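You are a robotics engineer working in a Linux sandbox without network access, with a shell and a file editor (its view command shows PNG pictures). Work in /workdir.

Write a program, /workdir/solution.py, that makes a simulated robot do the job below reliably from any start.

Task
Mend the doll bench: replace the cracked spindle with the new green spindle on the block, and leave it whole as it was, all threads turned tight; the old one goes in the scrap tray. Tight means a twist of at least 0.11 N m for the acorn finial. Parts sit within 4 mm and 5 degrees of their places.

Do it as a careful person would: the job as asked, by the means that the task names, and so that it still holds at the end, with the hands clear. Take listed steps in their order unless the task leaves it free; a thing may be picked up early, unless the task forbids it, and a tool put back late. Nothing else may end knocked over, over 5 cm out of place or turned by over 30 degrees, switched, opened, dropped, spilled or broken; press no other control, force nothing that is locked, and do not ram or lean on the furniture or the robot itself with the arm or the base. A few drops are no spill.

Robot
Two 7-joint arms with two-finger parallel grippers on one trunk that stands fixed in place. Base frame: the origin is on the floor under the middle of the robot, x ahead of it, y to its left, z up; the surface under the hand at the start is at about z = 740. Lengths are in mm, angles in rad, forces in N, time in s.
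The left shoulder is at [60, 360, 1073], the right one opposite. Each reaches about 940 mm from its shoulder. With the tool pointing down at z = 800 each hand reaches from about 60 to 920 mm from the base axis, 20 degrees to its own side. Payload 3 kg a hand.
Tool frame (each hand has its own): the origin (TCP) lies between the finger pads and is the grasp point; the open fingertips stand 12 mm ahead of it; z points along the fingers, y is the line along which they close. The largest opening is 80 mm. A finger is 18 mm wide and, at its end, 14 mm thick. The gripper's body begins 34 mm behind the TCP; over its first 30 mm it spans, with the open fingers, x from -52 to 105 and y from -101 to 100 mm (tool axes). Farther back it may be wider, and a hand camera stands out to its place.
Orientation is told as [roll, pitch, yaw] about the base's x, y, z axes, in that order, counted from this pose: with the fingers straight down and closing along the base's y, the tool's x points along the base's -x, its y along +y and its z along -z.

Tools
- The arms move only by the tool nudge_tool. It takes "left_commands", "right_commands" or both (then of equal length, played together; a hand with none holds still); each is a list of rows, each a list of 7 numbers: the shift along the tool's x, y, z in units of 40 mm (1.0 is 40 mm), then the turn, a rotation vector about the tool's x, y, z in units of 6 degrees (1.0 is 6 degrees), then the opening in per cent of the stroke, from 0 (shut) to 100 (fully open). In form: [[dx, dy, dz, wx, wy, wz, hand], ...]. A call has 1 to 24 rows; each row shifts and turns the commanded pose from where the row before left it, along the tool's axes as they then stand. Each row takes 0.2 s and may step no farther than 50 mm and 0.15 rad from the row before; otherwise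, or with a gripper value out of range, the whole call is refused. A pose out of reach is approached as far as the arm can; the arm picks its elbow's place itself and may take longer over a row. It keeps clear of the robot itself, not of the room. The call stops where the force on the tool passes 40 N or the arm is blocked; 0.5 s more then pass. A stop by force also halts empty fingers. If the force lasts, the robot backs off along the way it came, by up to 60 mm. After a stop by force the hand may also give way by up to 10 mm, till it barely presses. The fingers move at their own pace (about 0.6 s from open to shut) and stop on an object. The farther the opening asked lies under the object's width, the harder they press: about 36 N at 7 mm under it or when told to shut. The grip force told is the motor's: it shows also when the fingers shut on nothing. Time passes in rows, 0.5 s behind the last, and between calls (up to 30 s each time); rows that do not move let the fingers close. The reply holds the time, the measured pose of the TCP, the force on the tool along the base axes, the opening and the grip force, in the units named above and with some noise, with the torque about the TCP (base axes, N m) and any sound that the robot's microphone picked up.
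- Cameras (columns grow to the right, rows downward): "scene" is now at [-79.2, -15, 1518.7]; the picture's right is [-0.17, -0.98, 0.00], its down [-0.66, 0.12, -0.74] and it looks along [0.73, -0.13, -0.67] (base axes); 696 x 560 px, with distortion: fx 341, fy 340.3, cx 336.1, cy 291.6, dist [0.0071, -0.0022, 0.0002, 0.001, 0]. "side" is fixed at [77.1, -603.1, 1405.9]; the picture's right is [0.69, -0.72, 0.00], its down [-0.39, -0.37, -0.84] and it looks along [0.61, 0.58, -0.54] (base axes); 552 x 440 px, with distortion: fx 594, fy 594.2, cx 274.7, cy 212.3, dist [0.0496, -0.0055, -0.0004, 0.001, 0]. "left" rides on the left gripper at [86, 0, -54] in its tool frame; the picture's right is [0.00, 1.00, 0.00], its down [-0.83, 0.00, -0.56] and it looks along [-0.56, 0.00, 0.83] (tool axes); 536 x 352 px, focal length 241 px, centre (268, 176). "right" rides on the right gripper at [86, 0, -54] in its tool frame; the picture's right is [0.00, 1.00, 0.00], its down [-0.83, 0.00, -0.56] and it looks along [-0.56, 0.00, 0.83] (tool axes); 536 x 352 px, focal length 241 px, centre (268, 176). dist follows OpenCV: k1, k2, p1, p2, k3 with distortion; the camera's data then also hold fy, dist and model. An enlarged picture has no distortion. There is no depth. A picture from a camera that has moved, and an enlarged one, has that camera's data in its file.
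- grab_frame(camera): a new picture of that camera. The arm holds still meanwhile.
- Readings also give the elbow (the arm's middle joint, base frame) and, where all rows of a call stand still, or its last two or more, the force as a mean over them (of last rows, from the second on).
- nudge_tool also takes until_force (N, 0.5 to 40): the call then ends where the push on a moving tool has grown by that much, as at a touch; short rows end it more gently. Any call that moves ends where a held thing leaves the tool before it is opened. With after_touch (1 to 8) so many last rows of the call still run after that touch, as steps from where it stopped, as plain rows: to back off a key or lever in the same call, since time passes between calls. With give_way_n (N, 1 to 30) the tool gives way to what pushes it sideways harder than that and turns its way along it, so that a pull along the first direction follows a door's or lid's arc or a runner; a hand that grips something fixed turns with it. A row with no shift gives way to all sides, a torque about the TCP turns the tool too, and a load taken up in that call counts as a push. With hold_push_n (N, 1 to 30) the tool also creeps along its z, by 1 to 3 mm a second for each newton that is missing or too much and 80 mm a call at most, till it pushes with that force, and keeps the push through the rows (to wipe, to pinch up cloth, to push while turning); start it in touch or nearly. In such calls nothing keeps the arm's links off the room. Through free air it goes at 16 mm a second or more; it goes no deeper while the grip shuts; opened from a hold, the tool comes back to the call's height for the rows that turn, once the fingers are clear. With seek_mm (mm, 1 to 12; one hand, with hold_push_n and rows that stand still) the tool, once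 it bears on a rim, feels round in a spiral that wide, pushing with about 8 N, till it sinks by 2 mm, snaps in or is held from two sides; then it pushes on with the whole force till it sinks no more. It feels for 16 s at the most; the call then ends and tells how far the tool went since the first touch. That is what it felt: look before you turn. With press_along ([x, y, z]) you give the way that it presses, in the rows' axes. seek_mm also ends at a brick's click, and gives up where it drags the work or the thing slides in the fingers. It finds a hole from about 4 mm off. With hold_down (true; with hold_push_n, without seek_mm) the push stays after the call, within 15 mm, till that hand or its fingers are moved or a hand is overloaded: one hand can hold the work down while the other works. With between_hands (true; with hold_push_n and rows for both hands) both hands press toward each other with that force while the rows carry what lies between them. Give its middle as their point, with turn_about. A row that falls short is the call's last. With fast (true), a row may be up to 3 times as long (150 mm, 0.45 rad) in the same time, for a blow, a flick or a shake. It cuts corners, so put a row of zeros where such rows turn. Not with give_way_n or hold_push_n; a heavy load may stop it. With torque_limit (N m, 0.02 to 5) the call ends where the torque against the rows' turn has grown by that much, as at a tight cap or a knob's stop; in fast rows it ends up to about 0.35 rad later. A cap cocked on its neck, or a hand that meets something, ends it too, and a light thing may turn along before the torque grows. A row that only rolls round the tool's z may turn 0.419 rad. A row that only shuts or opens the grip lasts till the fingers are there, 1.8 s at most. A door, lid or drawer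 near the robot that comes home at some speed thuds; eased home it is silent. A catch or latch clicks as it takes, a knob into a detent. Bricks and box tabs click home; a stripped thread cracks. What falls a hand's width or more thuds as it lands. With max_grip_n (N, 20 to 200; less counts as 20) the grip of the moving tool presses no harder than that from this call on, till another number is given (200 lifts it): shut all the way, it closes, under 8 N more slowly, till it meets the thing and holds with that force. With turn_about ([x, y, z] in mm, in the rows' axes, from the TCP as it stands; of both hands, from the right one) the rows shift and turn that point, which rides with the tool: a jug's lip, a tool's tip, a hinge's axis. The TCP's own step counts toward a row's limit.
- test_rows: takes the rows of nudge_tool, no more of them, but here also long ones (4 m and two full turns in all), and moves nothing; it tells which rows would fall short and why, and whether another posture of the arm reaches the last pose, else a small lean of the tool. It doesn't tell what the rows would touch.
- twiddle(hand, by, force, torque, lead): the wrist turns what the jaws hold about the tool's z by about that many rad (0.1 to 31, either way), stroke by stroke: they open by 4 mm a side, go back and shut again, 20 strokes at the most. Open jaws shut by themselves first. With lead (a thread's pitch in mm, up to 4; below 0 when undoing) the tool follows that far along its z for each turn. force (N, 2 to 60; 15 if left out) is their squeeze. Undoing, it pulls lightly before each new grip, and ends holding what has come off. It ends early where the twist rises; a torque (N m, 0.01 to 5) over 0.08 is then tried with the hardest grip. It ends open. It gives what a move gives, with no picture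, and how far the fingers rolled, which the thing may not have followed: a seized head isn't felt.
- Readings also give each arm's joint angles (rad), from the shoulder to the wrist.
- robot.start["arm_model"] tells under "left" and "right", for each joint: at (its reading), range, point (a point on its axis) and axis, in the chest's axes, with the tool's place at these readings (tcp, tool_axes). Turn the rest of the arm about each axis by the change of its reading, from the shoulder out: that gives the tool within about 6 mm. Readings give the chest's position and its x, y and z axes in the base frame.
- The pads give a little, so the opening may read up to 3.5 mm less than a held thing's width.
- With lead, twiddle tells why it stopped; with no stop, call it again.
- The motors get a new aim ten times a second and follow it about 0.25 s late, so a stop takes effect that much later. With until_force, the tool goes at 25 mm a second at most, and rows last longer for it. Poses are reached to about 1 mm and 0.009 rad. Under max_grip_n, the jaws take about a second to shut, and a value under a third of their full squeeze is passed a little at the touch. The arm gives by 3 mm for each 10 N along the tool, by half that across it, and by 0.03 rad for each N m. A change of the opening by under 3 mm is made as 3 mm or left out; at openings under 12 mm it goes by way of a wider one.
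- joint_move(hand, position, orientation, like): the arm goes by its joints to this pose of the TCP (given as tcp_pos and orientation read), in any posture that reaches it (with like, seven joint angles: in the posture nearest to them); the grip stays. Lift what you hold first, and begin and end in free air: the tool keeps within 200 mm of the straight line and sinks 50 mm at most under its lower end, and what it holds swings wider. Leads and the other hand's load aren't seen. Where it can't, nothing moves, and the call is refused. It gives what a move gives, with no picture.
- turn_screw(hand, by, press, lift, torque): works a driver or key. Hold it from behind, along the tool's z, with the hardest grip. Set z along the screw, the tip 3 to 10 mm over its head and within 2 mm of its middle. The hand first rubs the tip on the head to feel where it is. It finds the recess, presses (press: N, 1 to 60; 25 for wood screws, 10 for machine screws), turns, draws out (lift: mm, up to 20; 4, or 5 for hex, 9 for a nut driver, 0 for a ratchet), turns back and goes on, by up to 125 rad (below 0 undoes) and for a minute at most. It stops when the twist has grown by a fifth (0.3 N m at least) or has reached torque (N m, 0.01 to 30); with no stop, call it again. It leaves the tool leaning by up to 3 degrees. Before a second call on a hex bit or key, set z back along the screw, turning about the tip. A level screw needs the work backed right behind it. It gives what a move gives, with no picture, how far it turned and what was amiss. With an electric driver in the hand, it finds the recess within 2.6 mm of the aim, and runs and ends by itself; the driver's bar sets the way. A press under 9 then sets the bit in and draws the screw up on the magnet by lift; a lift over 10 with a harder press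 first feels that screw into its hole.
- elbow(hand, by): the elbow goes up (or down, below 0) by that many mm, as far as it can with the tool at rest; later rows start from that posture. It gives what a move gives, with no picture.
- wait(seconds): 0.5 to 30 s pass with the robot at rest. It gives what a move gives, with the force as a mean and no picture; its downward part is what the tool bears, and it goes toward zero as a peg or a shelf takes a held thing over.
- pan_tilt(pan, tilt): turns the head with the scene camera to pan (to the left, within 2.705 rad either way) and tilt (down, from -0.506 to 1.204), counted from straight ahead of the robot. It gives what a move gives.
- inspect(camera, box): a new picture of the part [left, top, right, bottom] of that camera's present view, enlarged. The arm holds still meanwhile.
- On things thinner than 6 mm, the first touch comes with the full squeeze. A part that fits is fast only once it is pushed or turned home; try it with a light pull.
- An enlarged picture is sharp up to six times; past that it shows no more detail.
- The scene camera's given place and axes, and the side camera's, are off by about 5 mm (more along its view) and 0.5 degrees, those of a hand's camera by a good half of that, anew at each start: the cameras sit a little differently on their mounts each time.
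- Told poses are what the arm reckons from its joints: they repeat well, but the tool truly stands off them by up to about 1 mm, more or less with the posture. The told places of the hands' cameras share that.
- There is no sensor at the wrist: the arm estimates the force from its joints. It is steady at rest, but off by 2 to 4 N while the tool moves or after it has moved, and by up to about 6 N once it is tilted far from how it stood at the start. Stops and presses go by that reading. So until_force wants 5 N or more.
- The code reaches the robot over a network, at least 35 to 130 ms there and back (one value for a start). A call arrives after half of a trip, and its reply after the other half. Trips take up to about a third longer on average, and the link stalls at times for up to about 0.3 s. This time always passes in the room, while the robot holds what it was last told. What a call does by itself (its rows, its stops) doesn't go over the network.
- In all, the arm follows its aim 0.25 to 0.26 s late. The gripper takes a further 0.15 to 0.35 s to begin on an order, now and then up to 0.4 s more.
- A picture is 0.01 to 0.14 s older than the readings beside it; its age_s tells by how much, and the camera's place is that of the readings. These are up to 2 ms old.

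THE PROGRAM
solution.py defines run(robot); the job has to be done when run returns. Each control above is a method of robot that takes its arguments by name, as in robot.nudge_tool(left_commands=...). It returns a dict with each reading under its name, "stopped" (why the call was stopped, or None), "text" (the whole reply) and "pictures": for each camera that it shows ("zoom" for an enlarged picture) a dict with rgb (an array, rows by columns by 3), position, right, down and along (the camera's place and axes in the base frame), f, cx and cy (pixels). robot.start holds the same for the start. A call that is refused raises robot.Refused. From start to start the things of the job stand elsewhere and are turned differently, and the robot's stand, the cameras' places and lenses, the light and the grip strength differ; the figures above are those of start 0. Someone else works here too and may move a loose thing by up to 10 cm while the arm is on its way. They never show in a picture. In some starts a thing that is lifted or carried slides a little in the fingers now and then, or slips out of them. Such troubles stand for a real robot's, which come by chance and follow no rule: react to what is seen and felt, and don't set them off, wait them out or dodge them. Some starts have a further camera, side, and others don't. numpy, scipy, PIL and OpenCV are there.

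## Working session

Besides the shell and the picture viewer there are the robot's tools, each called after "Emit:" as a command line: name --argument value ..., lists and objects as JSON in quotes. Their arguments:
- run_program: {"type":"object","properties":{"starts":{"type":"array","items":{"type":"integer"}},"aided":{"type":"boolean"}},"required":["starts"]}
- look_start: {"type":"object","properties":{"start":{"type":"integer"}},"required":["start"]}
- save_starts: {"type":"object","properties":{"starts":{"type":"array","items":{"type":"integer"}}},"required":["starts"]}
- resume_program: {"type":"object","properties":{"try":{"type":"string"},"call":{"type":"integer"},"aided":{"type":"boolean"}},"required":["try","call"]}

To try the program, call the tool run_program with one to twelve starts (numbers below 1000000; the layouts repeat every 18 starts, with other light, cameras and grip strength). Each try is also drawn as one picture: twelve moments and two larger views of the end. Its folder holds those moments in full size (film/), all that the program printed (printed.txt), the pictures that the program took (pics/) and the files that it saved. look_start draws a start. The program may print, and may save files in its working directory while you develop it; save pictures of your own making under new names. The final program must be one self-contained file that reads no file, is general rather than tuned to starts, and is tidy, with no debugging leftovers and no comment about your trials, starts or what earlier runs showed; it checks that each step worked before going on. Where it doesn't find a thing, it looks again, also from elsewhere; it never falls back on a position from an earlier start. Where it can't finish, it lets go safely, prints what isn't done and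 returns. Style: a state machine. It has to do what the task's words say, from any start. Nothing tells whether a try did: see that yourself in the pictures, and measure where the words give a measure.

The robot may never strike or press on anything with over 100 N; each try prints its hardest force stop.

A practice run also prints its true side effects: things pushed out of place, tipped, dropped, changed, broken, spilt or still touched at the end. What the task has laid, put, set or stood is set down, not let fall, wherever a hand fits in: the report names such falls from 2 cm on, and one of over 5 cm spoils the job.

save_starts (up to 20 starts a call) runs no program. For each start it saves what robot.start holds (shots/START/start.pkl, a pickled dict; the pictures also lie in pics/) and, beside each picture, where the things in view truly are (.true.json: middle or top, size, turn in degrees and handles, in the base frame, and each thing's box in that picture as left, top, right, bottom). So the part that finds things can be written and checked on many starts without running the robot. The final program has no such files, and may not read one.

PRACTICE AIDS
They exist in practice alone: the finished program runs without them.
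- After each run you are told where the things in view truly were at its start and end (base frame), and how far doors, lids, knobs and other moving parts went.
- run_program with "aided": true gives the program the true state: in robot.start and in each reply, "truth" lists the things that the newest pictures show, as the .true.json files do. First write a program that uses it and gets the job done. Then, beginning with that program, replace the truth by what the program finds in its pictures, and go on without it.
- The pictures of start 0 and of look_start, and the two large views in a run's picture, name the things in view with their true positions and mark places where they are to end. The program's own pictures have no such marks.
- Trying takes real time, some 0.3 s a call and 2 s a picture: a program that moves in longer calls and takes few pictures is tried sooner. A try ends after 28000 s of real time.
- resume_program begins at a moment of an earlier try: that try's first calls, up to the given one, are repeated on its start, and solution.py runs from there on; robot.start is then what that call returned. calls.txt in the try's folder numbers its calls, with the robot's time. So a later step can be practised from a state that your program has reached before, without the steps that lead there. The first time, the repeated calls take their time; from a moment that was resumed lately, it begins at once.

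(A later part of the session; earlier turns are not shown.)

```bash
cd /workdir && ls dev dev/src && wc -l dev/src/*.py && cat dev/src/p6_scene.py
```

```text
dev:
build.py
creep.py
debug.py
drop.py
e1.py
e10.py
e11.py
e2.py
e3.py
e4.py
e5.py
e6.py
e7.py
e8.py
e9.py
ev.sh
f.sh
fake.py
fin.py
fv.py
lg.sh
lib0.py
mont.py
off.py
parktest.py
raw.py
rect.py
show.py
solution_18of18.py
src
src_bak_0550
src_bak_1020
src_bak_1330
src_bak_1535
src_bak_2010
src_bak_2100
src_bak_2330
src_v1
sub.py
sum.sh
t1.py
t10.py
t11.py
t12.py
t13.py
t2.py
t3.py
t4.py
t5.py
t6.py
t7.py
t8.py
t9.py
vt.py
x1.py
x2.py
x3.py
x4.py
x5.py
x6.py
x7.py
x8.py

dev/src:
p1_shapes.py
p2_vision.py
p3_arms.py
p4_hand.py
p5_room.py
p6_scene.py
p7_plans.py
p8_job.py
   174 dev/src/p1_shapes.py
   341 dev/src/p2_vision.py
   129 dev/src/p3_arms.py
   149 dev/src/p4_hand.py
   225 dev/src/p5_room.py
   242 dev/src/p6_scene.py
   288 dev/src/p7_plans.py
   810 dev/src/p8_job.py
  2358 total


# ----------------------------------------------------------------------------- the scene

FOUND = 0.5             # the share of an outline that has to be seen to believe a fit
ALL_SPOTS = np.array(list(itertools.product(range(330, 1050, 6), range(-750, 750, 6), [TABLE_Z])))
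BENCH_MIDDLE = np.array([0.0, -32.5, 0.0])


def spots_near(where, radius):
    return ALL_SPOTS[np.linalg.norm((ALL_SPOTS - where[:3, 3])[:, :2], axis=1) < radius]


class Scene(Room):
    """The things of the job, found in pictures and followed from there on."""

    def __init__(self, hands, head_camera):
        self.head_camera = head_camera
        self.bench = Thing("bench", FRAME)
        self.tray = Thing("tray", TRAY)
        self.stand = Thing("block", STAND)
        self.spindles = [Part("spindle", SPINDLE, (x, 0, SPINDLE_Z), SPINDLE_GRIP_Z, 10.8, 22)
                         for x in SPINDLE_XS]
        self.new = Part("new spindle", SPINDLE, (0, 0, SPINDLE_Z), SPINDLE_GRIP_Z, 10.8, 22)
        self.rail = Part("rail", RAIL, (0, 0, RAIL_Z), 14, 21.0, 48)
        self.crest = Part("crest board", CREST, (0, 0, CREST_Z), 20, 17.0, 36)
        self.finials = [Part("finial", ACORN, (x, 0, ACORN_Z), 16, 23.0, 20) for x in POST_XS]
        self.cracked = None
        for part in (*self.spindles, self.rail, self.crest, *self.finials):
            part.put_on(self.bench, part.seat)
        self.new.put_on(self.stand, IN_STAND)
        super().__init__(hands, [*self.bench.members(), self.tray, self.stand, self.new])

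    def loose_parts(self):
        return [thing for thing in self.standing() if isinstance(thing, Part) and not thing.base]

    def top_part(self):
        """The uppermost board on the bench, or else a sound spindle near its middle."""
        spindles = sorted(self.spindles, key=lambda spindle: abs(spindle.seat[0, 3]))
        return next(part for part in (self.crest, self.rail, *spindles)
                    if part.base is self.bench and part is not self.cracked)

    def look(self, hand=None, at=None):
        """A view from a hand's camera or the head's, enlarged if there are points to look at."""
        camera = hand.camera if hand else self.head_camera
        call = (hand or self.hands[0]).call
        if at is None:
            picture = call("grab_frame", camera=camera.name)["pictures"][camera.name]
        else:
            box = camera.box(at, hand.pose)
            picture = call("inspect", camera=camera.name, box=box)["pictures"]["zoom"]
        return self.view_of(camera, picture, hand)

    def view_of(self, camera, picture, hand):
        fingers = placed(finger_solids(hand.width), hand.pose) if hand else []
        balls = [ball for other in self.hands if other is not hand
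                 for ball in zip(*other.balls_now())]
        return View(camera, picture, fingers, balls)

    def look_at_back(self, hand):
        corners = itertools.product((-125, 125), (-15, 15), (55, 265))
        return self.look(hand, apply(self.bench.pose, list(corners)))

    def background(self, thing, skip=()):
        """The solids of all that isn't this thing or on it, held parts too."""
        held = [solid for hand in self.hands if hand.load not in (None, thing)
                for solid in placed(hand.load.shape, hand.pose @ hand.grip)]
        around = [self.tray] * (thing is self.cracked)
        return self.solids([*thing.members(), *around, *skip]) + held

    def track(self, thing, views, reach=20, calibrate=()):
        """Fits a thing near where it was; tells whether it is there."""
        foot, rest = footing(thing.pose), rest_of(thing.pose)
        play = ROUND_ON_TABLE if thing.round and stands(rest) else ON_TABLE
        errors = [camera.error for camera in calibrate]
        result = fit(placed(thing.whole(), rest), foot, views, play, self.background(thing),
                     reach, calibrate)
        needed = FOUND if gap(foot, result.pose)[0] > 4 else 0.6 * FOUND
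        if result.support < needed or result.count < 15:
            for camera, error in zip(calibrate, errors):
                camera.error = error
            return False
        thing.settle(footing(result.pose) @ rest)
        return True

    def search(self, thing, views, radius=np.inf):
        """Looks for a thing all over the table, or this far round where it was."""
        where = pose(UP * TABLE_Z) if thing.pose is None else thing.pose
        fits = find(placed(thing.whole(), rest_of(where)), views, spots_near(where, radius),
                    self.background(thing))
        best = max(fits, key=lambda result: result.support, default=Fit(None, 0, 0))
        if best.support > 0.4:
            thing.settle(best.pose @ rest_of(where))
        return best.support > 0.4

    def search_bench(self, views):
        """Finds the bench, and by it how the cameras sit; tells whether it is beyond doubt.

        Its back looks the same from both sides, so each guess is tried both ways round.
        """
        shape, trials = self.bench.whole(), []
        cameras = list(dict.fromkeys(view.camera for view in views))
        for guess, yaw in itertools.product(candidates(shape, views, ALL_SPOTS, []), (0, np.pi)):
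            for camera in cameras:
                camera.error = np.zeros(6)
            result = fit(shape, guess @ turn("z", yaw), views, ON_TABLE, reach=8)
            result = fit(shape, result.pose, views, ON_TABLE, reach=5, calibrate=cameras)
            trials.append((result, [camera.error for camera in cameras]))
        if not trials:
            return False
        best, errors = max(trials, key=lambda trial: trial[0].support * (trial[0].count > 100))
        for camera, error in zip(cameras, errors):
            camera.error = error
        rival = max(result.support * (result.pose[:3, 0] @ best.pose[:3, 0] < 0)
                    for result, _ in trials)
        sure = best.support > max(FOUND, rival + 0.05)
        if sure:
            self.bench.settle(footing(best.pose))
        return sure

    def likeness(self, part, where, views, others):
        """How well a part at this pose fills its patch of colour, from 0 to 1.

        A finial that shows the hole in its foot can't be standing.
        """
        solids = placed(part.shape, where)
        if part in self.finials and stands(where):
            if any(view.darkest(solids, others) > 1.1 for view in views):
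                return 0.0
        both, either = np.sum([view.overlap(solids, others) for view in views], 0)
        return both / (either + 1)

    def search_fallen(self, part, views, radius):
        """Looks for a part that may stand or lie on the table or the block."""
        spots = spots_near(part.pose, radius)
        spots = spots[self.map.inland(spots) > 0]
        floors = STAND_Z * (self.stand.distance(spots) < 1)
        best, most = None, FOUND
        for floor, rest in itertools.product(np.unique(floors), part.fallen_rests()):
            shape = placed(part.shape, raised(rest, floor))
            others = self.background(part, [self.stand] if floor else [])
            for result in find(shape, views, spots[floors == floor], others):
                where = result.pose @ raised(rest, floor)
                score = 0.7 * self.likeness(part, where, views, others) + 0.3 * result.support
                if score > most + 0.01:
                    best, most = where, score
        if best is not None:
            part.settle(best)
        return best is not None

    def search_seat(self, part, views):
        """Looks for a part on the seat, where green on green shows only by its shading."""
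        bench, others = self.bench.pose, self.background(part)
        others = [solid for solid in others if solid.corners[:, 2].max() > TABLE_Z + SEAT_Z + 1]
        tops = [(view.draw(placed([SEAT_TOP], bench))[0] > 0) & ~view.taken_by(others)
                for view in views]
        shifts = np.mgrid[-100:101:2.5, -34:34:1.5, 0:1].reshape(3, -1).T @ bench[:3, :3].T
        best, most = None, FOUND
        yaws = np.arange(0, 360, 360 if part.shape is ACORN else 3) * DEG
        for rest, yaw in itertools.product(part.fallen_rests()[part.shape is SPINDLE:], yaws):
            where = bench @ pose((0, -45, SEAT_Z)) @ turn("z", yaw) @ rest
            scores = np.mean([view.relief(placed(part.shape, where), shifts, top)
                              for view, top in zip(views, tops)], 0)
            if scores.max() > most:
                best, most = pose(shifts[scores.argmax()]) @ where, scores.max()
        if best is not None:
            part.settle(best)
        return best is not None

    def locate(self, thing, views, radius):
        """Finds a thing, with what it stands on, up to this far from where it was."""
        carrier = self.stand if thing.base is self.stand else thing
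        before = carrier.pose
        if self.search(carrier, views, radius) and self.track(thing, views):
            return True
        carrier.settle(before)
        return False

    def check_rest(self, finial, view):
        """Sets right whether a loose finial stands or lies, which only a near view tells."""
        before = finial.pose
        likeness = self.likeness(finial, before, [view], self.background(finial))
        if likeness < 0.88 or not stands(before):
            self.search_fallen(finial, [view], 40)
        if stands(finial.pose) != stands(before):
            raise Setback(f"the finial {'lies' if stands(before) else 'stands'} after all")
        finial.pose = before

    def refind(self, thing, hand):
        """Sees from this hand where a thing is now; tells how far it has moved."""
        before = thing.pose
        view = self.look(hand)
        if hand.load:
            self.check_grip(hand, view)
        if not self.track(thing, [view]):
            if thing in self.loose_parts() and stands(before):
                raise Astray(thing)
            if not self.locate(thing, [view], 130):
                raise Setback(f"the {thing.name} isn't where it was")
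        if thing in self.finials:
            self.check_rest(thing, view)
        shift, angle = gap(before, thing.pose)
        return shift + 100 * angle

    def check_grip(self, hand, view):
        """Tells whether the view shows the held part; follows it if it has slid in the fingers."""
        part = hand.load
        if hand.has_lost_load():
            raise Setback(f"the {part.name} is no longer held")
        own = view.camera is hand.camera
        play = (0 if own else 3, 0.7 * own, 3, 0, 0.1 * (part not in self.finials), 0)
        result = fit(placed(part.shape, hand.grip), hand.pose, [view], play, self.background(part))
        slide = np.linalg.inv(hand.pose) @ result.pose
        foot = apply(hand.grip, part.skin[part.skin[:, 2] < 5])
        shift = np.linalg.norm(apply(slide, foot) - foot, axis=1).max()
        if result.support > FOUND and result.count >= 20 and shift > (4.0 if own else 0.4):
            hand.grip = slide @ hand.grip
        return result.support > FOUND

    def on_bench(self, part, view):
        """The pose, in the bench's frame, in which the view shows a part on or over its seat."""
        perches = [(0, 0), (6, 0)] + [(12, pitch) for pitch in (-0.1, 0, 0.1)] * (not part.round)
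        best, others = Fit(None, 0.6, 0), self.background(part)
        for lift, pitch in perches:
            start = self.bench.pose @ raised(part.seat, lift) @ turn("y", pitch)
            result = fit(part.shape, start, [view], (1, 0.3, 8, 0, 0.1, 0), others, 20)
            if result.count >= 40 and result.support > best.support + 0.03:
                best = result
        if best.pose is None:
            return None
        rest = np.linalg.inv(self.bench.pose) @ best.pose
        return at_height(rest, max(rest[2, 3], part.seat[2, 3]))

    def crack_marks(self, view):
        """For each spindle, the share of its near side that isn't green."""
        marks = []
        for spindle in self.spindles:
            facing = heading(view.pose[:3, 3] - spindle.pose[:3, 3])
            points = [spindle.pose[:3, 3] + 5.5 * level(facing + a) + UP * z
                      for a in np.linspace(-0.7, 0.7, 9) for z in np.linspace(46, 78, 33)]
            marks.append(np.mean(1 - view.lookup(view.match[GREEN], view.project(points), 1)))
        return np.array(marks)
```

```bash
cd /workdir && cat dev/src/p8_job.py | head -420
```

```text
# ------------------------------------------------------------------------------- the job

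class State(enum.Enum):
    SURVEY = "find the bench, the tray and the new spindle"
    STUDY = "find the cracked spindle"
    TURN_BENCH = "turn the bench to suit both hands"
    TAKE_APART = "take off the finials, the crest board and the rail"
    PULL = "pull out the cracked spindle"
    SCRAP = "lay the cracked spindle in the tray"
    BUILD = "fit the new spindle, the rail, the crest board and the finials"
    CHECK_FIT = "check the part last fitted"
    REFIT = "take back a part that doesn't sit right"
    TIGHTEN = "tighten the finials"
    INSPECT = "check that all parts sit right"
    TURN_BACK = "stand the bench as it stood"
    LEAVE = "take the hands away"
    RECOVER = "find out how things stand"
    RETRIEVE = "fetch a part that has gone astray"
    MAKE_ROOM = "shift the bench to where there is room"
    DONE = "done"


DETOURS = (State.RECOVER, State.RETRIEVE, State.MAKE_ROOM)
MOST_VISITS = 20                        # to any one state
MOST_SHIFTS = 4                         # of the bench, to make room
HOLD_FORCE = 28
PUSH_FORCE = 30
CANTS = (3, -4, 5.5, -2.5, 4, -6, 7)    # degrees; pads that are canted bite on a spindle
BOARD_AIMS = (0.9, 1.8, 0.0, 2.5)
SEATED = 3.5
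TIGHTENING_GRIPS = (29, 29, 32, 36)     # the fingers slip at about 0.008 N m for each newton
TRIAL_TWIST = 0.11 + 0.07               # N m: tight, and the most that the reading is off by
THREAD_LENGTH = THREAD_TURNS * THREAD_PITCH
ROUND_FINIAL = 33.6                     # the jaws' opening between strokes


def inward(finial):
    """Yaws of a hand over this finial, from the bench's own, whose camera faces the bench."""
    return np.array([-25, 0, 25]) * DEG + np.pi * (finial.seat[0, 3] > 0)


def unscrewed(finial):
    return finial.rest[2, 3] > ACORN_Z + 1


def passable(hand, grip):
    """Tells whether this hand would hold a part sideways, with its top toward the other hand."""
    return sideways(grip) and hand.side * grip[1, 2] < 0


def misfit(part, seen, wanted):
    """How far, in mm, a part is seen from the pose it should have on the bench."""
    if seen is None:
        return np.inf
    return np.linalg.norm(apply(seen, part.skin) - apply(wanted, part.skin), axis=1).max()


class Job:
    def __init__(self, robot):
        readings = dict(robot.start)
        self.failures = (Setback, robot.Refused, ValueError)
        self.hands = [Hand(robot, name, readings) for name in ("left", "right")]
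        self.holder, self.worker = self.hands
        self.scene = Scene(self.hands, Camera("scene", readings["pictures"]["scene"]))
        self.bench = self.scene.bench
        self.plan = None
        self.views = []
        self.first_pose = None      # of the bench
        self.held_at = None         # the spot of the seat that the holder presses on
        self.fitted = None          # the part last put on the bench
        self.lost = None            # a part that may have fallen, and has to be looked for
        self.stray = None           # a part that may have to be fetched and stood up
        self.tight = []             # the finials that have stood the trial twist
        self.state = State.SURVEY
        self.interrupted = None     # the state to go on with after a recovery

    def run(self):
        visits = Counter()
        while self.state is not State.DONE:
            visits[self.state] += 1
            if visits[self.state] > MOST_VISITS or visits[State.MAKE_ROOM] > MOST_SHIFTS:
                return self.give_up()
            try:
                self.state = getattr(self, self.state.name.lower())()
            except self.failures as setback:
                print(f"Trying to {self.state.value}: {setback}.")
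                if self.state not in DETOURS:
                    self.interrupted = self.state
                if isinstance(setback, Astray):
                    self.lost = setback.part
                cramped = isinstance(setback, Cramped) and self.state is not State.MAKE_ROOM
                self.state = State.MAKE_ROOM if cramped else State.RECOVER
        print("The bench is mended.")

    def back_off(self, hand):
        """Frees a hand from what it was at; a part that it has lost is looked for round there."""
        hand.aim = hand.pose
        if hand.has_lost_load():
            self.lost, hand.load = hand.load, None
            self.lost.pose = footing(hand.pose)
        if hand is self.holder and self.held_at:
            return self.let_go()
        if not hand.load:
            hand.open(min(max(hand.width + 8, 24), 80))
        if hand.aim[2, 3] < 1100:
            hand.reach(raised(hand.aim, 50), 10)

    def give_up(self):
        steps = [lambda: self.back_off(self.worker), lambda: self.back_off(self.holder)]
        steps += [lambda hand=hand: self.park(hand) for hand in self.hands if hand.load]
        steps += [lambda: self.rest(self.worker), lambda: self.rest(self.holder)]
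        for step in steps:
            try:
                step()
            except self.failures as setback:
                print(f"Letting go: {setback}.")
        states = list(State)
        last = self.interrupted if self.state in DETOURS else self.state
        left = states[states.index(last):states.index(State.LEAVE)]
        print("Not done:", "; ".join(state.value for state in left) or State.LEAVE.value)

    # ---- looking

    def overview(self, round_number):
        """Views from the hands and the head, from other places in each round."""
        x, y, z = ((520, 250, 1200), (640, 190, 1150), (430, 350, 1230))[round_number % 3]
        for hand in sorted(self.hands, key=lambda each: each.side * each.aim[1, 3]):
            self.scene.travel(hand, tool_pose((x, hand.side * y, z), 0), None if hand.load else 80)
        return [self.scene.look(hand) for hand in self.hands] + [self.scene.look()]

    def find_crack(self):
        scene = self.scene
        for side in (-90, 90, -60, -120, 60, 120):
            goal = self.plan.lookout(side * DEG, 110, 265)
            if goal is not None:
                scene.travel(self.worker, goal)
                view = scene.look_at_back(self.worker)
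                if not scene.track(self.bench, [view]):
                    raise Setback("the bench isn't where it was")
                marks = scene.crack_marks(view)
                if marks.max() > 0.1 + 2 * np.sort(marks)[-2]:
                    return scene.spindles[int(marks.argmax())]
        raise Setback("no spindle shows a crack")

    def stand_by(self):
        """Brings the holder to where it sees the bench's back."""
        self.let_go()
        goal = self.plan.watch_pose()
        if gap(self.holder.aim, goal)[0] > 25:
            self.bring_holder(goal, 80)

    def bring_holder(self, goal, opening):
        if self.plan.on_holders_side(self.worker.aim):
            self.rest(self.worker)
        self.scene.travel(self.holder, goal, opening)

    def watch(self):
        """The holder's view of the bench's back, with its camera set right by the bench."""
        self.stand_by()
        view = self.scene.look_at_back(self.holder)
        result = fit(self.bench.whole(), self.bench.pose, [view], np.zeros(6),
                     self.scene.background(self.bench), 12, [self.holder.camera])
        if result.support < FOUND:
            raise Setback("the bench isn't where it was")
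        return view

    def has_fallen_home(self, part, views):
        """Tells whether a lost part has dropped into its place on the block or on the bench."""
        scene, before = self.scene, part.pose
        if part is scene.new:
            part.put_on(scene.stand, IN_STAND)
            if scene.track(part, views, 8):
                return True
            part.put_on(None)
            part.pose = before
            if scene.cracked.base is self.bench:
                return False
        rest = scene.on_bench(part, self.watch())
        if rest is None:
            return False
        part.put_on(self.bench, rest)
        if self.interrupted is State.BUILD:
            self.fitted, self.interrupted = part, State.CHECK_FIT
        return True

    def find_again(self, thing, views):
        scene = self.scene
        if not isinstance(thing, Part):
            return any(scene.locate(thing, views, radius) for radius in (150, np.inf))
        around = list(itertools.product((-170, 170), (-170, 170), (0, 100)))
        close = [scene.look(hand, footing(thing.pose)[:3, 3] + around) for hand in self.hands]
        return (self.has_fallen_home(thing, views) or scene.search_fallen(thing, close, 200)
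                or thing.round and scene.search_seat(thing, close)
                or scene.search_fallen(thing, views, np.inf))

    # ---- holding the bench

    def hold(self, spot):
        """Has the holder press the seat down at this spot."""
        hand = self.holder
        in_place = self.held_at and gap(hand.pose, hold_poses(self.bench.pose, spot)[3])[0] < 7
        if in_place and hand.read("wrist_force")[2] > HOLD_FORCE - 12:
            return
        if self.held_at:
            self.lift_holder()
        else:
            if self.worker.aim[2, 3] < TABLE_Z + STUD_TOP:      # too low to see the bench
                self.rest(self.worker)
            self.bring_holder(hold_poses(self.bench.pose, spot)[0], 24)
            self.scene.refind(self.bench, self.worker)
            if not self.plan.can_hold(spot):
                raise Cramped("the holder can't get at the seat")
            hand.move(hold_poses(self.bench.pose, spot)[1], 30)
        over, on = hold_poses(self.bench.pose, spot)[2:]
        self.held_at = spot
        hand.move(over, 15)
        hand.reach(on, 4)
        hand.push(HOLD_FORCE, hold_down=True)
        if hand.read("wrist_force")[2] < HOLD_FORCE - 12 or abs(hand.pose[2, 3] - on[2, 3]) > 5:
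            self.let_go()
            raise Setback("the holder doesn't bear on the seat")

    def lift_holder(self):
        self.holder.aim = self.holder.pose
        self.holder.move(raised(self.holder.aim, 16), 8)

    def let_go(self):
        if self.held_at:
            high, back = hold_poses(self.bench.pose, self.held_at)[:2]
            self.held_at = None
            self.lift_holder()
            self.holder.move(back, 20)
            self.holder.move(high, 30)

    def rest(self, hand):
        if hand is self.holder:
            self.let_go()
        walls = self.scene.map.walls if self.scene.map else (-560, 560)
        y = np.clip(hand.side * 430, walls[0] + 210, walls[1] - 210)
        goal = tool_pose((400, y, 1180), 0)
        if gap(hand.aim, goal)[0] > 25:
            self.scene.travel(hand, goal)

    # ---- moving the bench

    def carry_bench(self, goal):
        """Moves the bench by its top part: lifted a little if that is screwed on, or else slid."""
        scene, top = self.scene, self.scene.top_part()
        lift = 6 * all(each.base is self.bench and not unscrewed(each) for each in scene.finials)
        opening = 24 if top.round else 40
        for _ in range(3):
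            shift, angle = gap(self.bench.pose, goal)
            if shift < (10 if lift else 20) and angle < 4 * DEG:
                return
            hand, grasp = self.plan.bench_carrier(goal, opening)
            self.rest(self.other(hand))
            self.approach(hand, top, [grasp], opening)
            path = [where @ top.rest @ grasp for where in self.plan.bench_way(goal)[0]]
            self.close_on(hand, top, path[0])
            hand.reach(raised(path[0], lift), 3)
            hand.follow([raised(where, lift) for where in path])
            hand.reach(at_height(hand.aim, path[0][2, 3]), 3)
            self.bench.settle(footing(hand.pose @ np.linalg.inv(top.rest @ grasp)))
            hand.open(opening)
            hand.move(raised(hand.aim, 75), 25)
            scene.refind(self.bench, hand)
        raise Setback("the bench won't stand where it should")

    # ---- handling parts

    def other(self, hand):
        return self.worker if hand is self.holder else self.holder

    def room_at(self, part, hand, grasps, opening=None):
        """The most room that the hand has at one of these grasps, with the other hand away."""
        options = dict(opening=opening or part.opening(grasps[0]), skip=[part], alone=True)
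        return self.scene.access(hand, part.pose @ grasps, **options).max()

    def handy(self, part):
        """Tells whether the work can go on with the part where it is."""
        return (part.base is self.bench or part is self.scene.cracked
                or stands(part.pose) and part.pose[2, 3] < TABLE_Z + STAND_Z - 1
                and self.room_at(part, self.worker, part.grasps()) > 2)

    def best_grasp(self, hand, part, grasps, opening=None):
        """The easiest of the grasps that the hand has room at and a way to, or None."""
        scene, opening = self.scene, opening or part.opening(grasps[0])
        costs = [awkwardness(grasp) for grasp in grasps]
        roomy = scene.by_room(hand, part.pose @ grasps, costs, opening=opening, skip=[part])
        for index in roomy[:12]:
            if scene.way(hand, raised(part.pose @ grasps[index], HOVER), opening):
                return grasps[index]
        return None

    def approach(self, hand, part, grasps, opening):
        """Brings the open hand over a part and sees it there; returns the best of the grasps."""
        scene = self.scene
        for _ in range(4):
            grasp = self.best_grasp(hand, part, grasps, opening)
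            if grasp is None:
                raise Cramped(f"the {hand.name} hand can't get at the {part.name}")
            scene.travel(hand, raised(part.pose @ grasp, HOVER), opening)
            on_bench = part.pose[2, 3] > TABLE_Z + SPINDLE_Z - 1
            leeway = np.clip(self.room_at(part, hand, [grasp], opening), 2, 8)
            if scene.refind(self.bench if on_bench else part, hand) < leeway:
                return grasp
        raise Setback(f"the {part.name} keeps moving")

    def lower_onto(self, hand, goal):
        above = raised(goal, 30)
        hand.go(hand.arm.between(hand.aim, above, 20, 0.1) + hand.arm.between(above, goal, 8, 0.1))

    def close_on(self, hand, part, goal):
        self.lower_onto(hand, goal)
        if hand.opening > 60:
            hand.play([(goal, width) for width in np.arange(76, part.width + 5, -4.0)])
        hand.shut()
        extra = 3.5 if stands(part.pose) else 9 if part.round else 25
        if not -3.5 < hand.width - part.width < extra:
            raise Setback(f"the jaws closed to {hand.width} mm on the {part.name}")

    def take(self, hand, part, grasps):
        """Grips a part where it is."""
        grasp = self.approach(hand, part, grasps, part.opening(grasps[0]))
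        goal = part.pose @ grasp
        self.close_on(hand, part, goal)
        yaw = yaw_of(part.pose) if part.round else heading(part.pose[:3, 0])
        backward = np.cos(yaw_of(goal) - yaw) < 0 and not (part.round and stands(part.pose))
        square = tool_pose(goal[:3, 3], yaw + np.pi * backward, tilt_of(goal))
        off = (np.linalg.inv(goal) @ hand.pose)[:3, 3] * (1, 0, 1)
        hand.load, hand.grip = part, np.linalg.inv(square @ pose(off)) @ part.pose
        part.put_on(None)

    def pick_up(self, part, ways=()):
        """Lifts a loose part in one of these ways, each a hand and its grasps, or else anyhow."""
        choices = [part.awkward_grasps(part.pose)]
        if not (part.round and stands(part.pose)):
            choices.append(part.askew_grasps(part.pose))
        hands = self.worker, self.holder
        ways = [*ways, *((hand, grasps) for grasps in choices for hand in hands)]
        for hand, grasps in sorted(ways, key=lambda way: -min(self.room_at(part, *way), 5)):
            self.rest(self.other(hand))
            if self.best_grasp(hand, part, grasps) is not None:
                self.take(hand, part, grasps)
                hand.move(raised(hand.aim, 30), 6)
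                return hand
        raise Cramped(f"neither hand can get at the {part.name}")

    def pass_over(self, giver):
        """Passes a board that is held sideways to the other hand, and returns that hand."""
        scene, taker, board = self.scene, self.other(giver), giver.load
        scene.travel(giver, tool_pose(MEETING, 0))
        scene.check_grip(giver, scene.look(giver))
        cant, back = -giver.side * 45 * DEG, pose(-80 * UP)
        giver.move(tool_pose(MEETING, 0, np.arctan(giver.grip[2, 0] / giver.grip[0, 0]), cant), 15)
        where, held = giver.aim @ giver.grip, np.linalg.inv(giver.grip)[0, 3]
        grasp = tool_pose((held - 82 * np.sign(held), 0, board.grip_z), np.pi * (where[0, 0] < 0))
        scene.travel(taker, where @ grasp @ back, 50)
        taker.move(where @ grasp, 10)
        taker.shut()
        if abs(taker.width - board.width) > 3.5:
            raise Setback(f"the {taker.name} hand missed the {board.name}")
        giver.load, taker.load, taker.grip = None, board, np.linalg.inv(grasp)
        giver.open(60)
        giver.move(giver.aim @ back, 10)
        self.rest(giver)
        taker.move(tool_pose(MEETING, 0), 15)
        return taker

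    def take_off(self, part):
        """Lifts a loose part off the bench; a board that is wedged askew, by its low end."""
        hand, rest = self.worker, part.rest
        grasps = part.grasps()
        if part.round:
            grasps = [tool_pose(UP * part.grip_z, yaw) for yaw in inward(part)]
        elif abs(rest[2, 0]) > 2 * DEG:
            upright = pose(axes=rest[:3, :3].T)
            grasps = [pose((-92 * np.sign(rest[2, 0]), 0, 0)) @ upright @ grasp for grasp in grasps]
        self.take(hand, part, grasps)
        start = hand.aim
        stop = hand.reach(raised(start, 5), 2)
        if stop or part.round and hand.resting_force() < -9:
            hand.reach(start, 2)
            hand.load = None
            part.put_on(self.bench, rest)
            raise Setback(f"the {part.name} doesn't come off")
        hand.move(raised(start, part.clear), 5)

    def draw_out(self, part, goal, cant):
        """One pull on a spindle, from the height at which the palm meets its tip."""
        hand = self.worker
        self.lower_onto(hand, raised(goal, 11))
        hand.sink(goal, 5)
        start = at_height(goal, hand.pose[2, 3] + 0.5)
        hand.move(start)
        hand.shut()
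        cant *= np.sign(start[:3, 1] @ self.bench.pose[:3, 1])
        canted = start @ pose(PAD_MIDDLE) @ turn("x", cant) @ pose(-PAD_MIDDLE)
        stop = hand.follow([canted] + [raised(canted, h) for h in np.arange(0, 22.6, 1.25)])
        force = hand.resting_force()
        if not stop and force > -7 and abs(hand.width - part.width) < 2:
            hand.load, hand.grip = part, HANGING
            part.put_on(None)
        else:
            hand.open(24)
            hand.move(raised(goal, HOVER))

    def release(self, hand, where, base=None):
        """Opens the hand on the held part, which is then at that pose, and rises."""
        part = hand.load
        hand.open(max(hand.width, part.width) + 14)
        hand.load, part.pose = None, where
        if base:
            part.put_on(base, np.linalg.inv(base.pose) @ where)
        hand.move(raised(hand.aim, HOVER), 15)

    def park(self, hand):
        scene, part = self.scene, hand.load
```

```bash
cd /workdir && sed -n 420,810p dev/src/p8_job.py
```

```text
        scene, part = self.scene, hand.load
        where = self.plan.parking_pose(hand)
        scene.travel(hand, raised(where @ part.set_down(hand.grip)[1], 30))
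        scene.check_grip(hand, scene.look(hand))
        rest, tool = part.set_down(hand.grip)
        hand.reach(raised(where @ tool, 8), 10)
        hand.reach(raised(where @ tool, -0.7), 3)
        self.release(hand, where @ rest)
        scene.refind(part, hand)

    def lay(self, hand, laying):
        """Lays the spindle down; one that hangs is stood on its foot and tipped over."""
        part, first = hand.load, laying.arc[0]
        self.scene.travel(hand, raised(first, 45))
        hand.move(raised(first, 6), 12)
        stop = hand.follow([raised(first, 2), *laying.arc], max_grip_n=20)
        if stop and gap(hand.pose, laying.arc[-1])[0] > 20:
            raise Setback(f"laying the spindle down was stopped: {stop}")
        self.release(hand, laying.spindle)
        self.scene.refind(part, hand)

    # ---- putting parts on the bench

    def loose_seat(self, part):
        return raised(part.seat, THREAD_LENGTH * (part in self.scene.finials))

    def over_seat(self, seat, height, back=0.0):
        """The worker's pose with its load this far over a seat, and toward the bench's rear."""
        return self.bench.pose @ pose((0, back, height)) @ seat @ np.linalg.inv(self.worker.grip)

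    def height_over(self, seat):
        return self.worker.pose[2, 3] - self.over_seat(seat, 0)[2, 3]

    def fit_part(self, part, seat):
        """Brings the held part down into this seat on the bench and lets go of it there."""
        hand, scene = self.worker, self.scene
        yaws = np.arange(0, 360, 10 if part.round else 360) * DEG
        seats = [seat @ turn("z", yaw) for yaw in (inward(part) if part in scene.finials else yaws)]
        roomy = scene.by_room(hand, [self.over_seat(seat, 0) for seat in seats],
                              opening=part.width + 14, touch=self.bench.members())
        if not len(roomy):
            raise Cramped(f"there is no room to fit the {part.name}")
        seat = seats[roomy[0]]
        enter = self.plug_in if part is scene.new else self.set_on if part.round else self.slide_on
        above = STUD_TOP + 28 - seat[2, 3]
        near = part.clear - (seat - part.seat)[2, 3]
        scene.travel(hand, self.over_seat(seat, above, 40))
        scene.refind(self.bench, hand)
        hand.move(self.over_seat(seat, above))
        for attempt in range(4):
            hand.move(self.over_seat(seat, near))
            scene.refind(self.bench, hand)
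            seen = scene.check_grip(hand, self.watch()) or scene.check_grip(hand, scene.look(hand))
            if seen and enter(seat, near - 4, attempt):
                break
            hand.move(at_height(hand.aim, self.over_seat(seat, near)[2, 3]), 6)
        else:
            self.park(hand)
            raise Setback(f"the {part.name} doesn't go into its place")
        self.fitted = part
        self.release(hand, self.bench.pose @ seat, self.bench)

    def plug_in(self, seat, height, attempt):
        """Presses the spindle into its hole; tells whether it went in."""
        hand = self.worker
        hand.move(self.over_seat(seat, height), 4)
        hand.sink(self.over_seat(seat, 8), 5)
        if attempt:
            hand.push(8, seek_mm=3)
        self.press_home(PUSH_FORCE)
        hand.grip = HANGING
        return self.height_over(seat) < 8

    def press_home(self, force):
        """Pushes ever harder on the spindle, with the palm, till it sinks no more at this force."""
        hand = self.worker
        line = hand.aim
        for share in (0.5, 0.7, 0.8, 0.9, 1, 1, 1, 1):
            before = hand.pose[2, 3]
            hand.push(share * force, line)
            if share == 1 and before - hand.pose[2, 3] < 1:
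                break

    def set_on(self, seat, height, attempt):
        """Sets a finial on its stud; tells whether the stud has entered it."""
        hand = self.worker
        hand.move(self.over_seat(seat, height, 0.3), 4)
        hand.sink(self.over_seat(seat, -1.5, 0.3), 5)
        if attempt and self.height_over(seat) > 1.5:
            hand.push(8, seek_mm=3)
        return self.height_over(seat) <= 1.5

    def slide_on(self, seat, height, attempt):
        """Lowers a board on the posts, unless one end catches and tips it in the fingers.

        It is aimed a little to the rear, where the bench gives way most easily.
        """
        hand, grip, back = self.worker, self.worker.grip, BOARD_AIMS[attempt]
        started = TENON_TOP - 5.5 - seat[2, 3]
        hand.move(self.over_seat(seat, height, back), 4)
        hand.reach(self.over_seat(seat, started, back), 2)
        self.scene.check_grip(hand, self.watch())
        if gap(grip, hand.grip)[1] > 1.3 * DEG or self.height_over(seat) > started + 3:
            return False
        hand.grip = grip
        hand.sink(self.over_seat(seat, -1.5, back / 2), 5)
        if 1.5 < self.height_over(seat) < 11:
            hand.push(12)
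        return True

    # ---- the finials' threads

    def over_finial(self, finial):
        """Brings the open hand over a finial; returns the pose for a low grip across the arch."""
        finial.put_on(self.bench, pose(finial.rest[:3, 3]))
        grasps = [tool_pose(UP * 17, yaw) for yaw in inward(finial)]
        self.approach(self.worker, finial, grasps, ROUND_FINIAL)
        grips = self.bench.pose @ finial.seat @ [tool_pose(UP * 17, yaw) for yaw in (0, np.pi)]
        grip = grips[np.argmax(self.worker.arm.solve(grips)[1])]
        self.worker.move(at_height(grip, self.worker.aim[2, 3]), 40)
        return grip

    def loosen(self, finial, grip):
        """A short stroke with a hard grip, low on a finial that is down on the crest board."""
        hand = self.worker
        forth = [grip @ turn("z", a * DEG) for a in np.linspace(35, -35, 7)]
        self.close_on(hand, finial, forth[0])
        stop = hand.follow(forth[1:])
        hand.open(ROUND_FINIAL)
        if stop:
            raise Setback(f"the stroke was stopped: {stop}")

    def wring(self, finial, grip):
        """Turns a finial home till the fingers slip, and then tries whether it is tight."""
        hand = self.worker
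        forth = [grip @ turn("z", a * DEG) for a in np.linspace(-33, 33, 11)]
        self.lower_onto(hand, forth[0])
        for force in TIGHTENING_GRIPS:
            for options in ({}, {"torque_limit": TRIAL_TWIST}):
                hand.move(forth[0])
                hand.shut(force)
                stop = hand.follow(forth[1:], **options)
                gripped = abs(hand.width - finial.width) < 3.5
                hand.open(ROUND_FINIAL)
                if not gripped or stop and "torque" not in stop:
                    raise Setback(f"the fingers lost the finial: {stop}")
            if stop:
                hand.move(raised(hand.aim, HOVER), 20)
                return
        raise Setback("the finial doesn't come tight")

    def spin(self, finial, way, turns):
        """Long strokes with a light grip, high enough for the fingers to pass over the arch."""
        hand = self.worker
        place = (self.bench.pose @ finial.seat)[:3, 3] + 25 * UP
        hand.move(tool_pose(place, yaw_of(hand.aim)), 10, 30.4)
        ends = (hand.read("joint angles")[6] - hand.arm.limits[6] + (-0.25, 0.25)) * hand.arm.sign
        hand.go(hand.roll(hand.aim, way * min(way * ends)))
        start, stroke = hand.aim, np.ptp(ends)
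        forth = hand.roll(start, way * stroke)
        for _ in range(int(np.ceil(turns * 2 * np.pi / stroke))):
            stop = hand.play([(where, 0.0) for where in [start, *forth, forth[-1]]], max_grip_n=20)
            if stop or abs(hand.width - finial.width) > 3.5:
                raise Setback(f"the fingers lost the finial: {stop or hand.width}")
            stop = hand.play([(where, 30.4) for where in [*forth[::-1], start]])
            if stop:
                raise Setback(f"the stroke was stopped: {stop}")
        hand.move(raised(start, 55), 25)

    # ---- the states

    def survey(self):
        scene = self.scene
        for round_number in range(3):
            self.views = self.overview(round_number)
            if scene.search_bench(self.views):
                if scene.search(scene.tray, self.views) & scene.search(scene.stand, self.views):
                    scene.map = TableMap(self.views, scene.solids())
                    toward = scene.new.pose[1, 3] - scene.tray.pose[1, 3]
                    self.worker, self.holder = sorted(self.hands, key=lambda h: -h.side * toward)
                    self.plan = Planner(scene, self.worker, self.holder)
                    return State.STUDY
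        raise Setback("the bench, the tray or the new spindle isn't to be seen")

    def study(self):
        hand, scene = self.worker, self.scene
        self.rest(self.holder)
        goals = [self.plan.lookout(side * DEG, 45, 310) for side in (0, 90, 180, 270)]
        goals = [goal for goal in goals if goal is not None]
        for goal in sorted(goals, key=hand.arm.unwound_yaw, reverse=True):
            scene.travel(hand, goal, 60)
            self.views.append(scene.look(hand))
        cameras = [scene.head_camera] + [each.camera for each in self.hands]
        if not (scene.track(self.bench, self.views, 12, cameras)
                and all(scene.track(thing, self.views, 8) for thing in (scene.tray, scene.new))):
            return State.SURVEY
        scene.map = TableMap(self.views, scene.solids())
        scene.cracked = self.find_crack()
        scene.cracked.name = "cracked spindle"
        scene.new.seat = scene.cracked.seat
        self.first_pose = self.bench.pose
        return State.TURN_BENCH

    def turn_bench(self):
        self.carry_bench(self.plan.work_pose())
        return State.TAKE_APART

    def take_apart(self):
        hand, scene = self.worker, self.scene
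        part = hand.load or next((part for part in (*scene.finials, scene.crest, scene.rail)
                                  if part.base is self.bench), None)
        if part is None:
            return State.PULL
        if not hand.load:
            self.hold(self.plan.thread_spot)
            if part in scene.finials:
                grip = self.over_finial(part)
                if not unscrewed(part):
                    self.loosen(part, grip)
                    part.put_on(self.bench, raised(part.seat, THREAD_LENGTH))
                    self.spin(part, 1, THREAD_TURNS + 0.4)
                else:
                    self.spin(part, 1, 1.5)
            self.take_off(part)
        self.park(hand)
        return State.TAKE_APART

    def pull(self):
        hand, part = self.worker, self.scene.cracked
        for cant in CANTS:
            if part.base is not self.bench:
                break
            self.hold(self.plan.pull_spot)
            grasp = self.approach(hand, part, part.grasps(), 24)
            self.draw_out(part, part.pose @ grasp, cant * DEG)
        if part.base is self.bench:
            raise Setback("the spindle is stuck")
        if hand.load:
            plumb = tool_pose(hand.aim[:3, 3], yaw_of(hand.aim))
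            hand.move(at_height(plumb, TABLE_Z + STUD_TOP + part.grip_z + 20), 20)
            self.scene.refind(self.bench, hand)
        return State.SCRAP

    def scrap(self):
        scene, part = self.scene, self.scene.cracked
        if part.base is self.bench:
            return State.PULL
        hand = next((hand for hand in self.hands if hand.load), None)
        if hand is None:
            rest = np.linalg.inv(scene.tray.pose) @ part.pose
            if (abs(apply(rest, part.skin))[:, :2] < TRAY_SIZE).all():
                part.put_on(scene.tray, rest)
                return State.BUILD
            hand = max(self.hands, key=lambda each: self.plan.scrap_grasps(each)[1])
            grasps = part.grasps() if stands(part.pose) else self.plan.scrap_grasps(hand)[0]
            hand = self.pick_up(part, [(hand, grasps), (self.other(hand), grasps)])
        other = self.other(hand)
        self.rest(other)
        laying, room = self.plan.tray_laying(hand, hand.grip)
        if room < 11 and room < self.plan.scrap_grasps(other)[1] - 7:
            self.lay(hand, self.plan.handover_laying(hand, other))
            return State.SCRAP
        if room < 0:
            raise Cramped("the tray is out of reach")
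        scene.travel(hand, raised(laying.arc[0], 90))
        if scene.refind(scene.tray, hand) < 8:
            self.lay(hand, laying)
            scene.refind(scene.tray, hand)
        return State.SCRAP

    def build(self):
        hand, scene = self.worker, self.scene
        part = next((part for part in (scene.new, scene.rail, scene.crest, *scene.finials[::-1])
                     if part.base is not self.bench), None)
        if part is None:
            return State.TIGHTEN
        if not hand.load:
            if not self.handy(part):
                self.stray, self.interrupted = part, State.BUILD
                return State.RETRIEVE
            if part is scene.new or self.plan.on_holders_side(part.pose):
                self.rest(self.holder)
            self.take(hand, part, part.grasps())
            hand.move(raised(hand.aim, 25), 5)
        self.stand_by()
        self.fit_part(part, self.loose_seat(part))
        return State.CHECK_FIT

    def check_fit(self):
        scene, part = self.scene, self.fitted
        scene.refind(self.bench, self.worker)
        rest = scene.on_bench(part, self.watch())
        if misfit(part, rest, self.loose_seat(part)) < SEATED:
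            part.put_on(self.bench, self.loose_seat(part))
            return State.BUILD
        part.put_on(None if rest is None else self.bench, rest)
        self.state = State.REFIT
        raise Setback(f"the {part.name} isn't in its place")

    def refit(self):
        hand, part = self.worker, self.fitted
        if part is self.scene.new and part.base is self.bench:
            self.take(hand, part, part.grasps())
            self.press_home(PUSH_FORCE + 6)
            self.release(hand, self.bench.pose @ part.seat, self.bench)
            return State.CHECK_FIT
        if part.base is self.bench:
            self.hold(self.plan.thread_spot)
            self.take_off(part)
        if hand.load:
            self.park(hand)
        return State.BUILD

    def tighten(self):
        for finial in self.scene.finials:
            if finial not in self.tight:
                self.hold(self.plan.thread_spot)
                if unscrewed(finial):
                    self.over_finial(finial)
                    self.spin(finial, -1, THREAD_TURNS + 1.4)
                    finial.put_on(self.bench, finial.seat)
                self.wring(finial, self.over_finial(finial))
                self.tight.append(finial)
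        return State.INSPECT

    def inspect(self):
        scene = self.scene
        scene.refind(self.bench, self.worker)
        view = self.watch()
        for part in (scene.new, scene.rail, scene.crest):
            if misfit(part, scene.on_bench(part, view), part.seat) > SEATED + 1.5:
                raise Setback(f"the {part.name} is out of its place")
        for finial in scene.finials:
            if misfit(finial, scene.on_bench(finial, view), finial.seat) > 1.3:
                finial.put_on(self.bench, raised(finial.seat, THREAD_LENGTH))
                self.tight.remove(finial)
                return State.TIGHTEN
        return State.TURN_BACK

    def turn_back(self):
        self.carry_bench(self.plan.home_pose(self.first_pose))
        return State.LEAVE

    def leave(self):
        self.rest(self.holder)
        self.rest(self.worker)
        return State.DONE

    def recover(self):
        scene = self.scene
        self.back_off(self.worker)
        self.back_off(self.holder)
        if scene.cracked is None:
            return State.SURVEY
        missing = [thing for thing in scene.standing([self.lost])
                   if thing.base in (None, scene.stand)]
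        for round_number in range(3):
            views = self.overview(round_number)
            missing = [thing for thing in missing if not scene.track(thing, views, 8)]
            missing = [thing for thing in missing if not self.find_again(thing, views)]
            if self.lost and self.find_again(self.lost, views):
                self.stray, self.lost = self.lost, None
            if not missing and not self.lost:
                scene.map = TableMap(views, scene.solids())
                return State.RETRIEVE if self.stray else self.interrupted
        raise Setback(f"the {(self.lost or missing[0]).name} isn't to be seen")

    def retrieve(self):
        part = self.stray
        hand = next((hand for hand in self.hands if hand.load), None)
        if hand is None:
            if self.handy(part):
                self.stray = None
                return self.interrupted
            ways = [(each, [grasp for grasp in part.awkward_grasps(part.pose)
                            if passable(each, np.linalg.inv(grasp))]) for each in self.hands]
            hand = self.pick_up(part, [(each, grasps) for each, grasps in ways if grasps])
        self.park(self.pass_over(hand) if passable(hand, hand.grip) else hand)
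        return State.RETRIEVE

    def make_room(self):
        self.let_go()
        for hand in self.hands:
            if hand.load:
                self.park(hand)
        self.carry_bench(self.plan.work_pose())
        return State.RECOVER


def run(robot):
    Job(robot).run()
```

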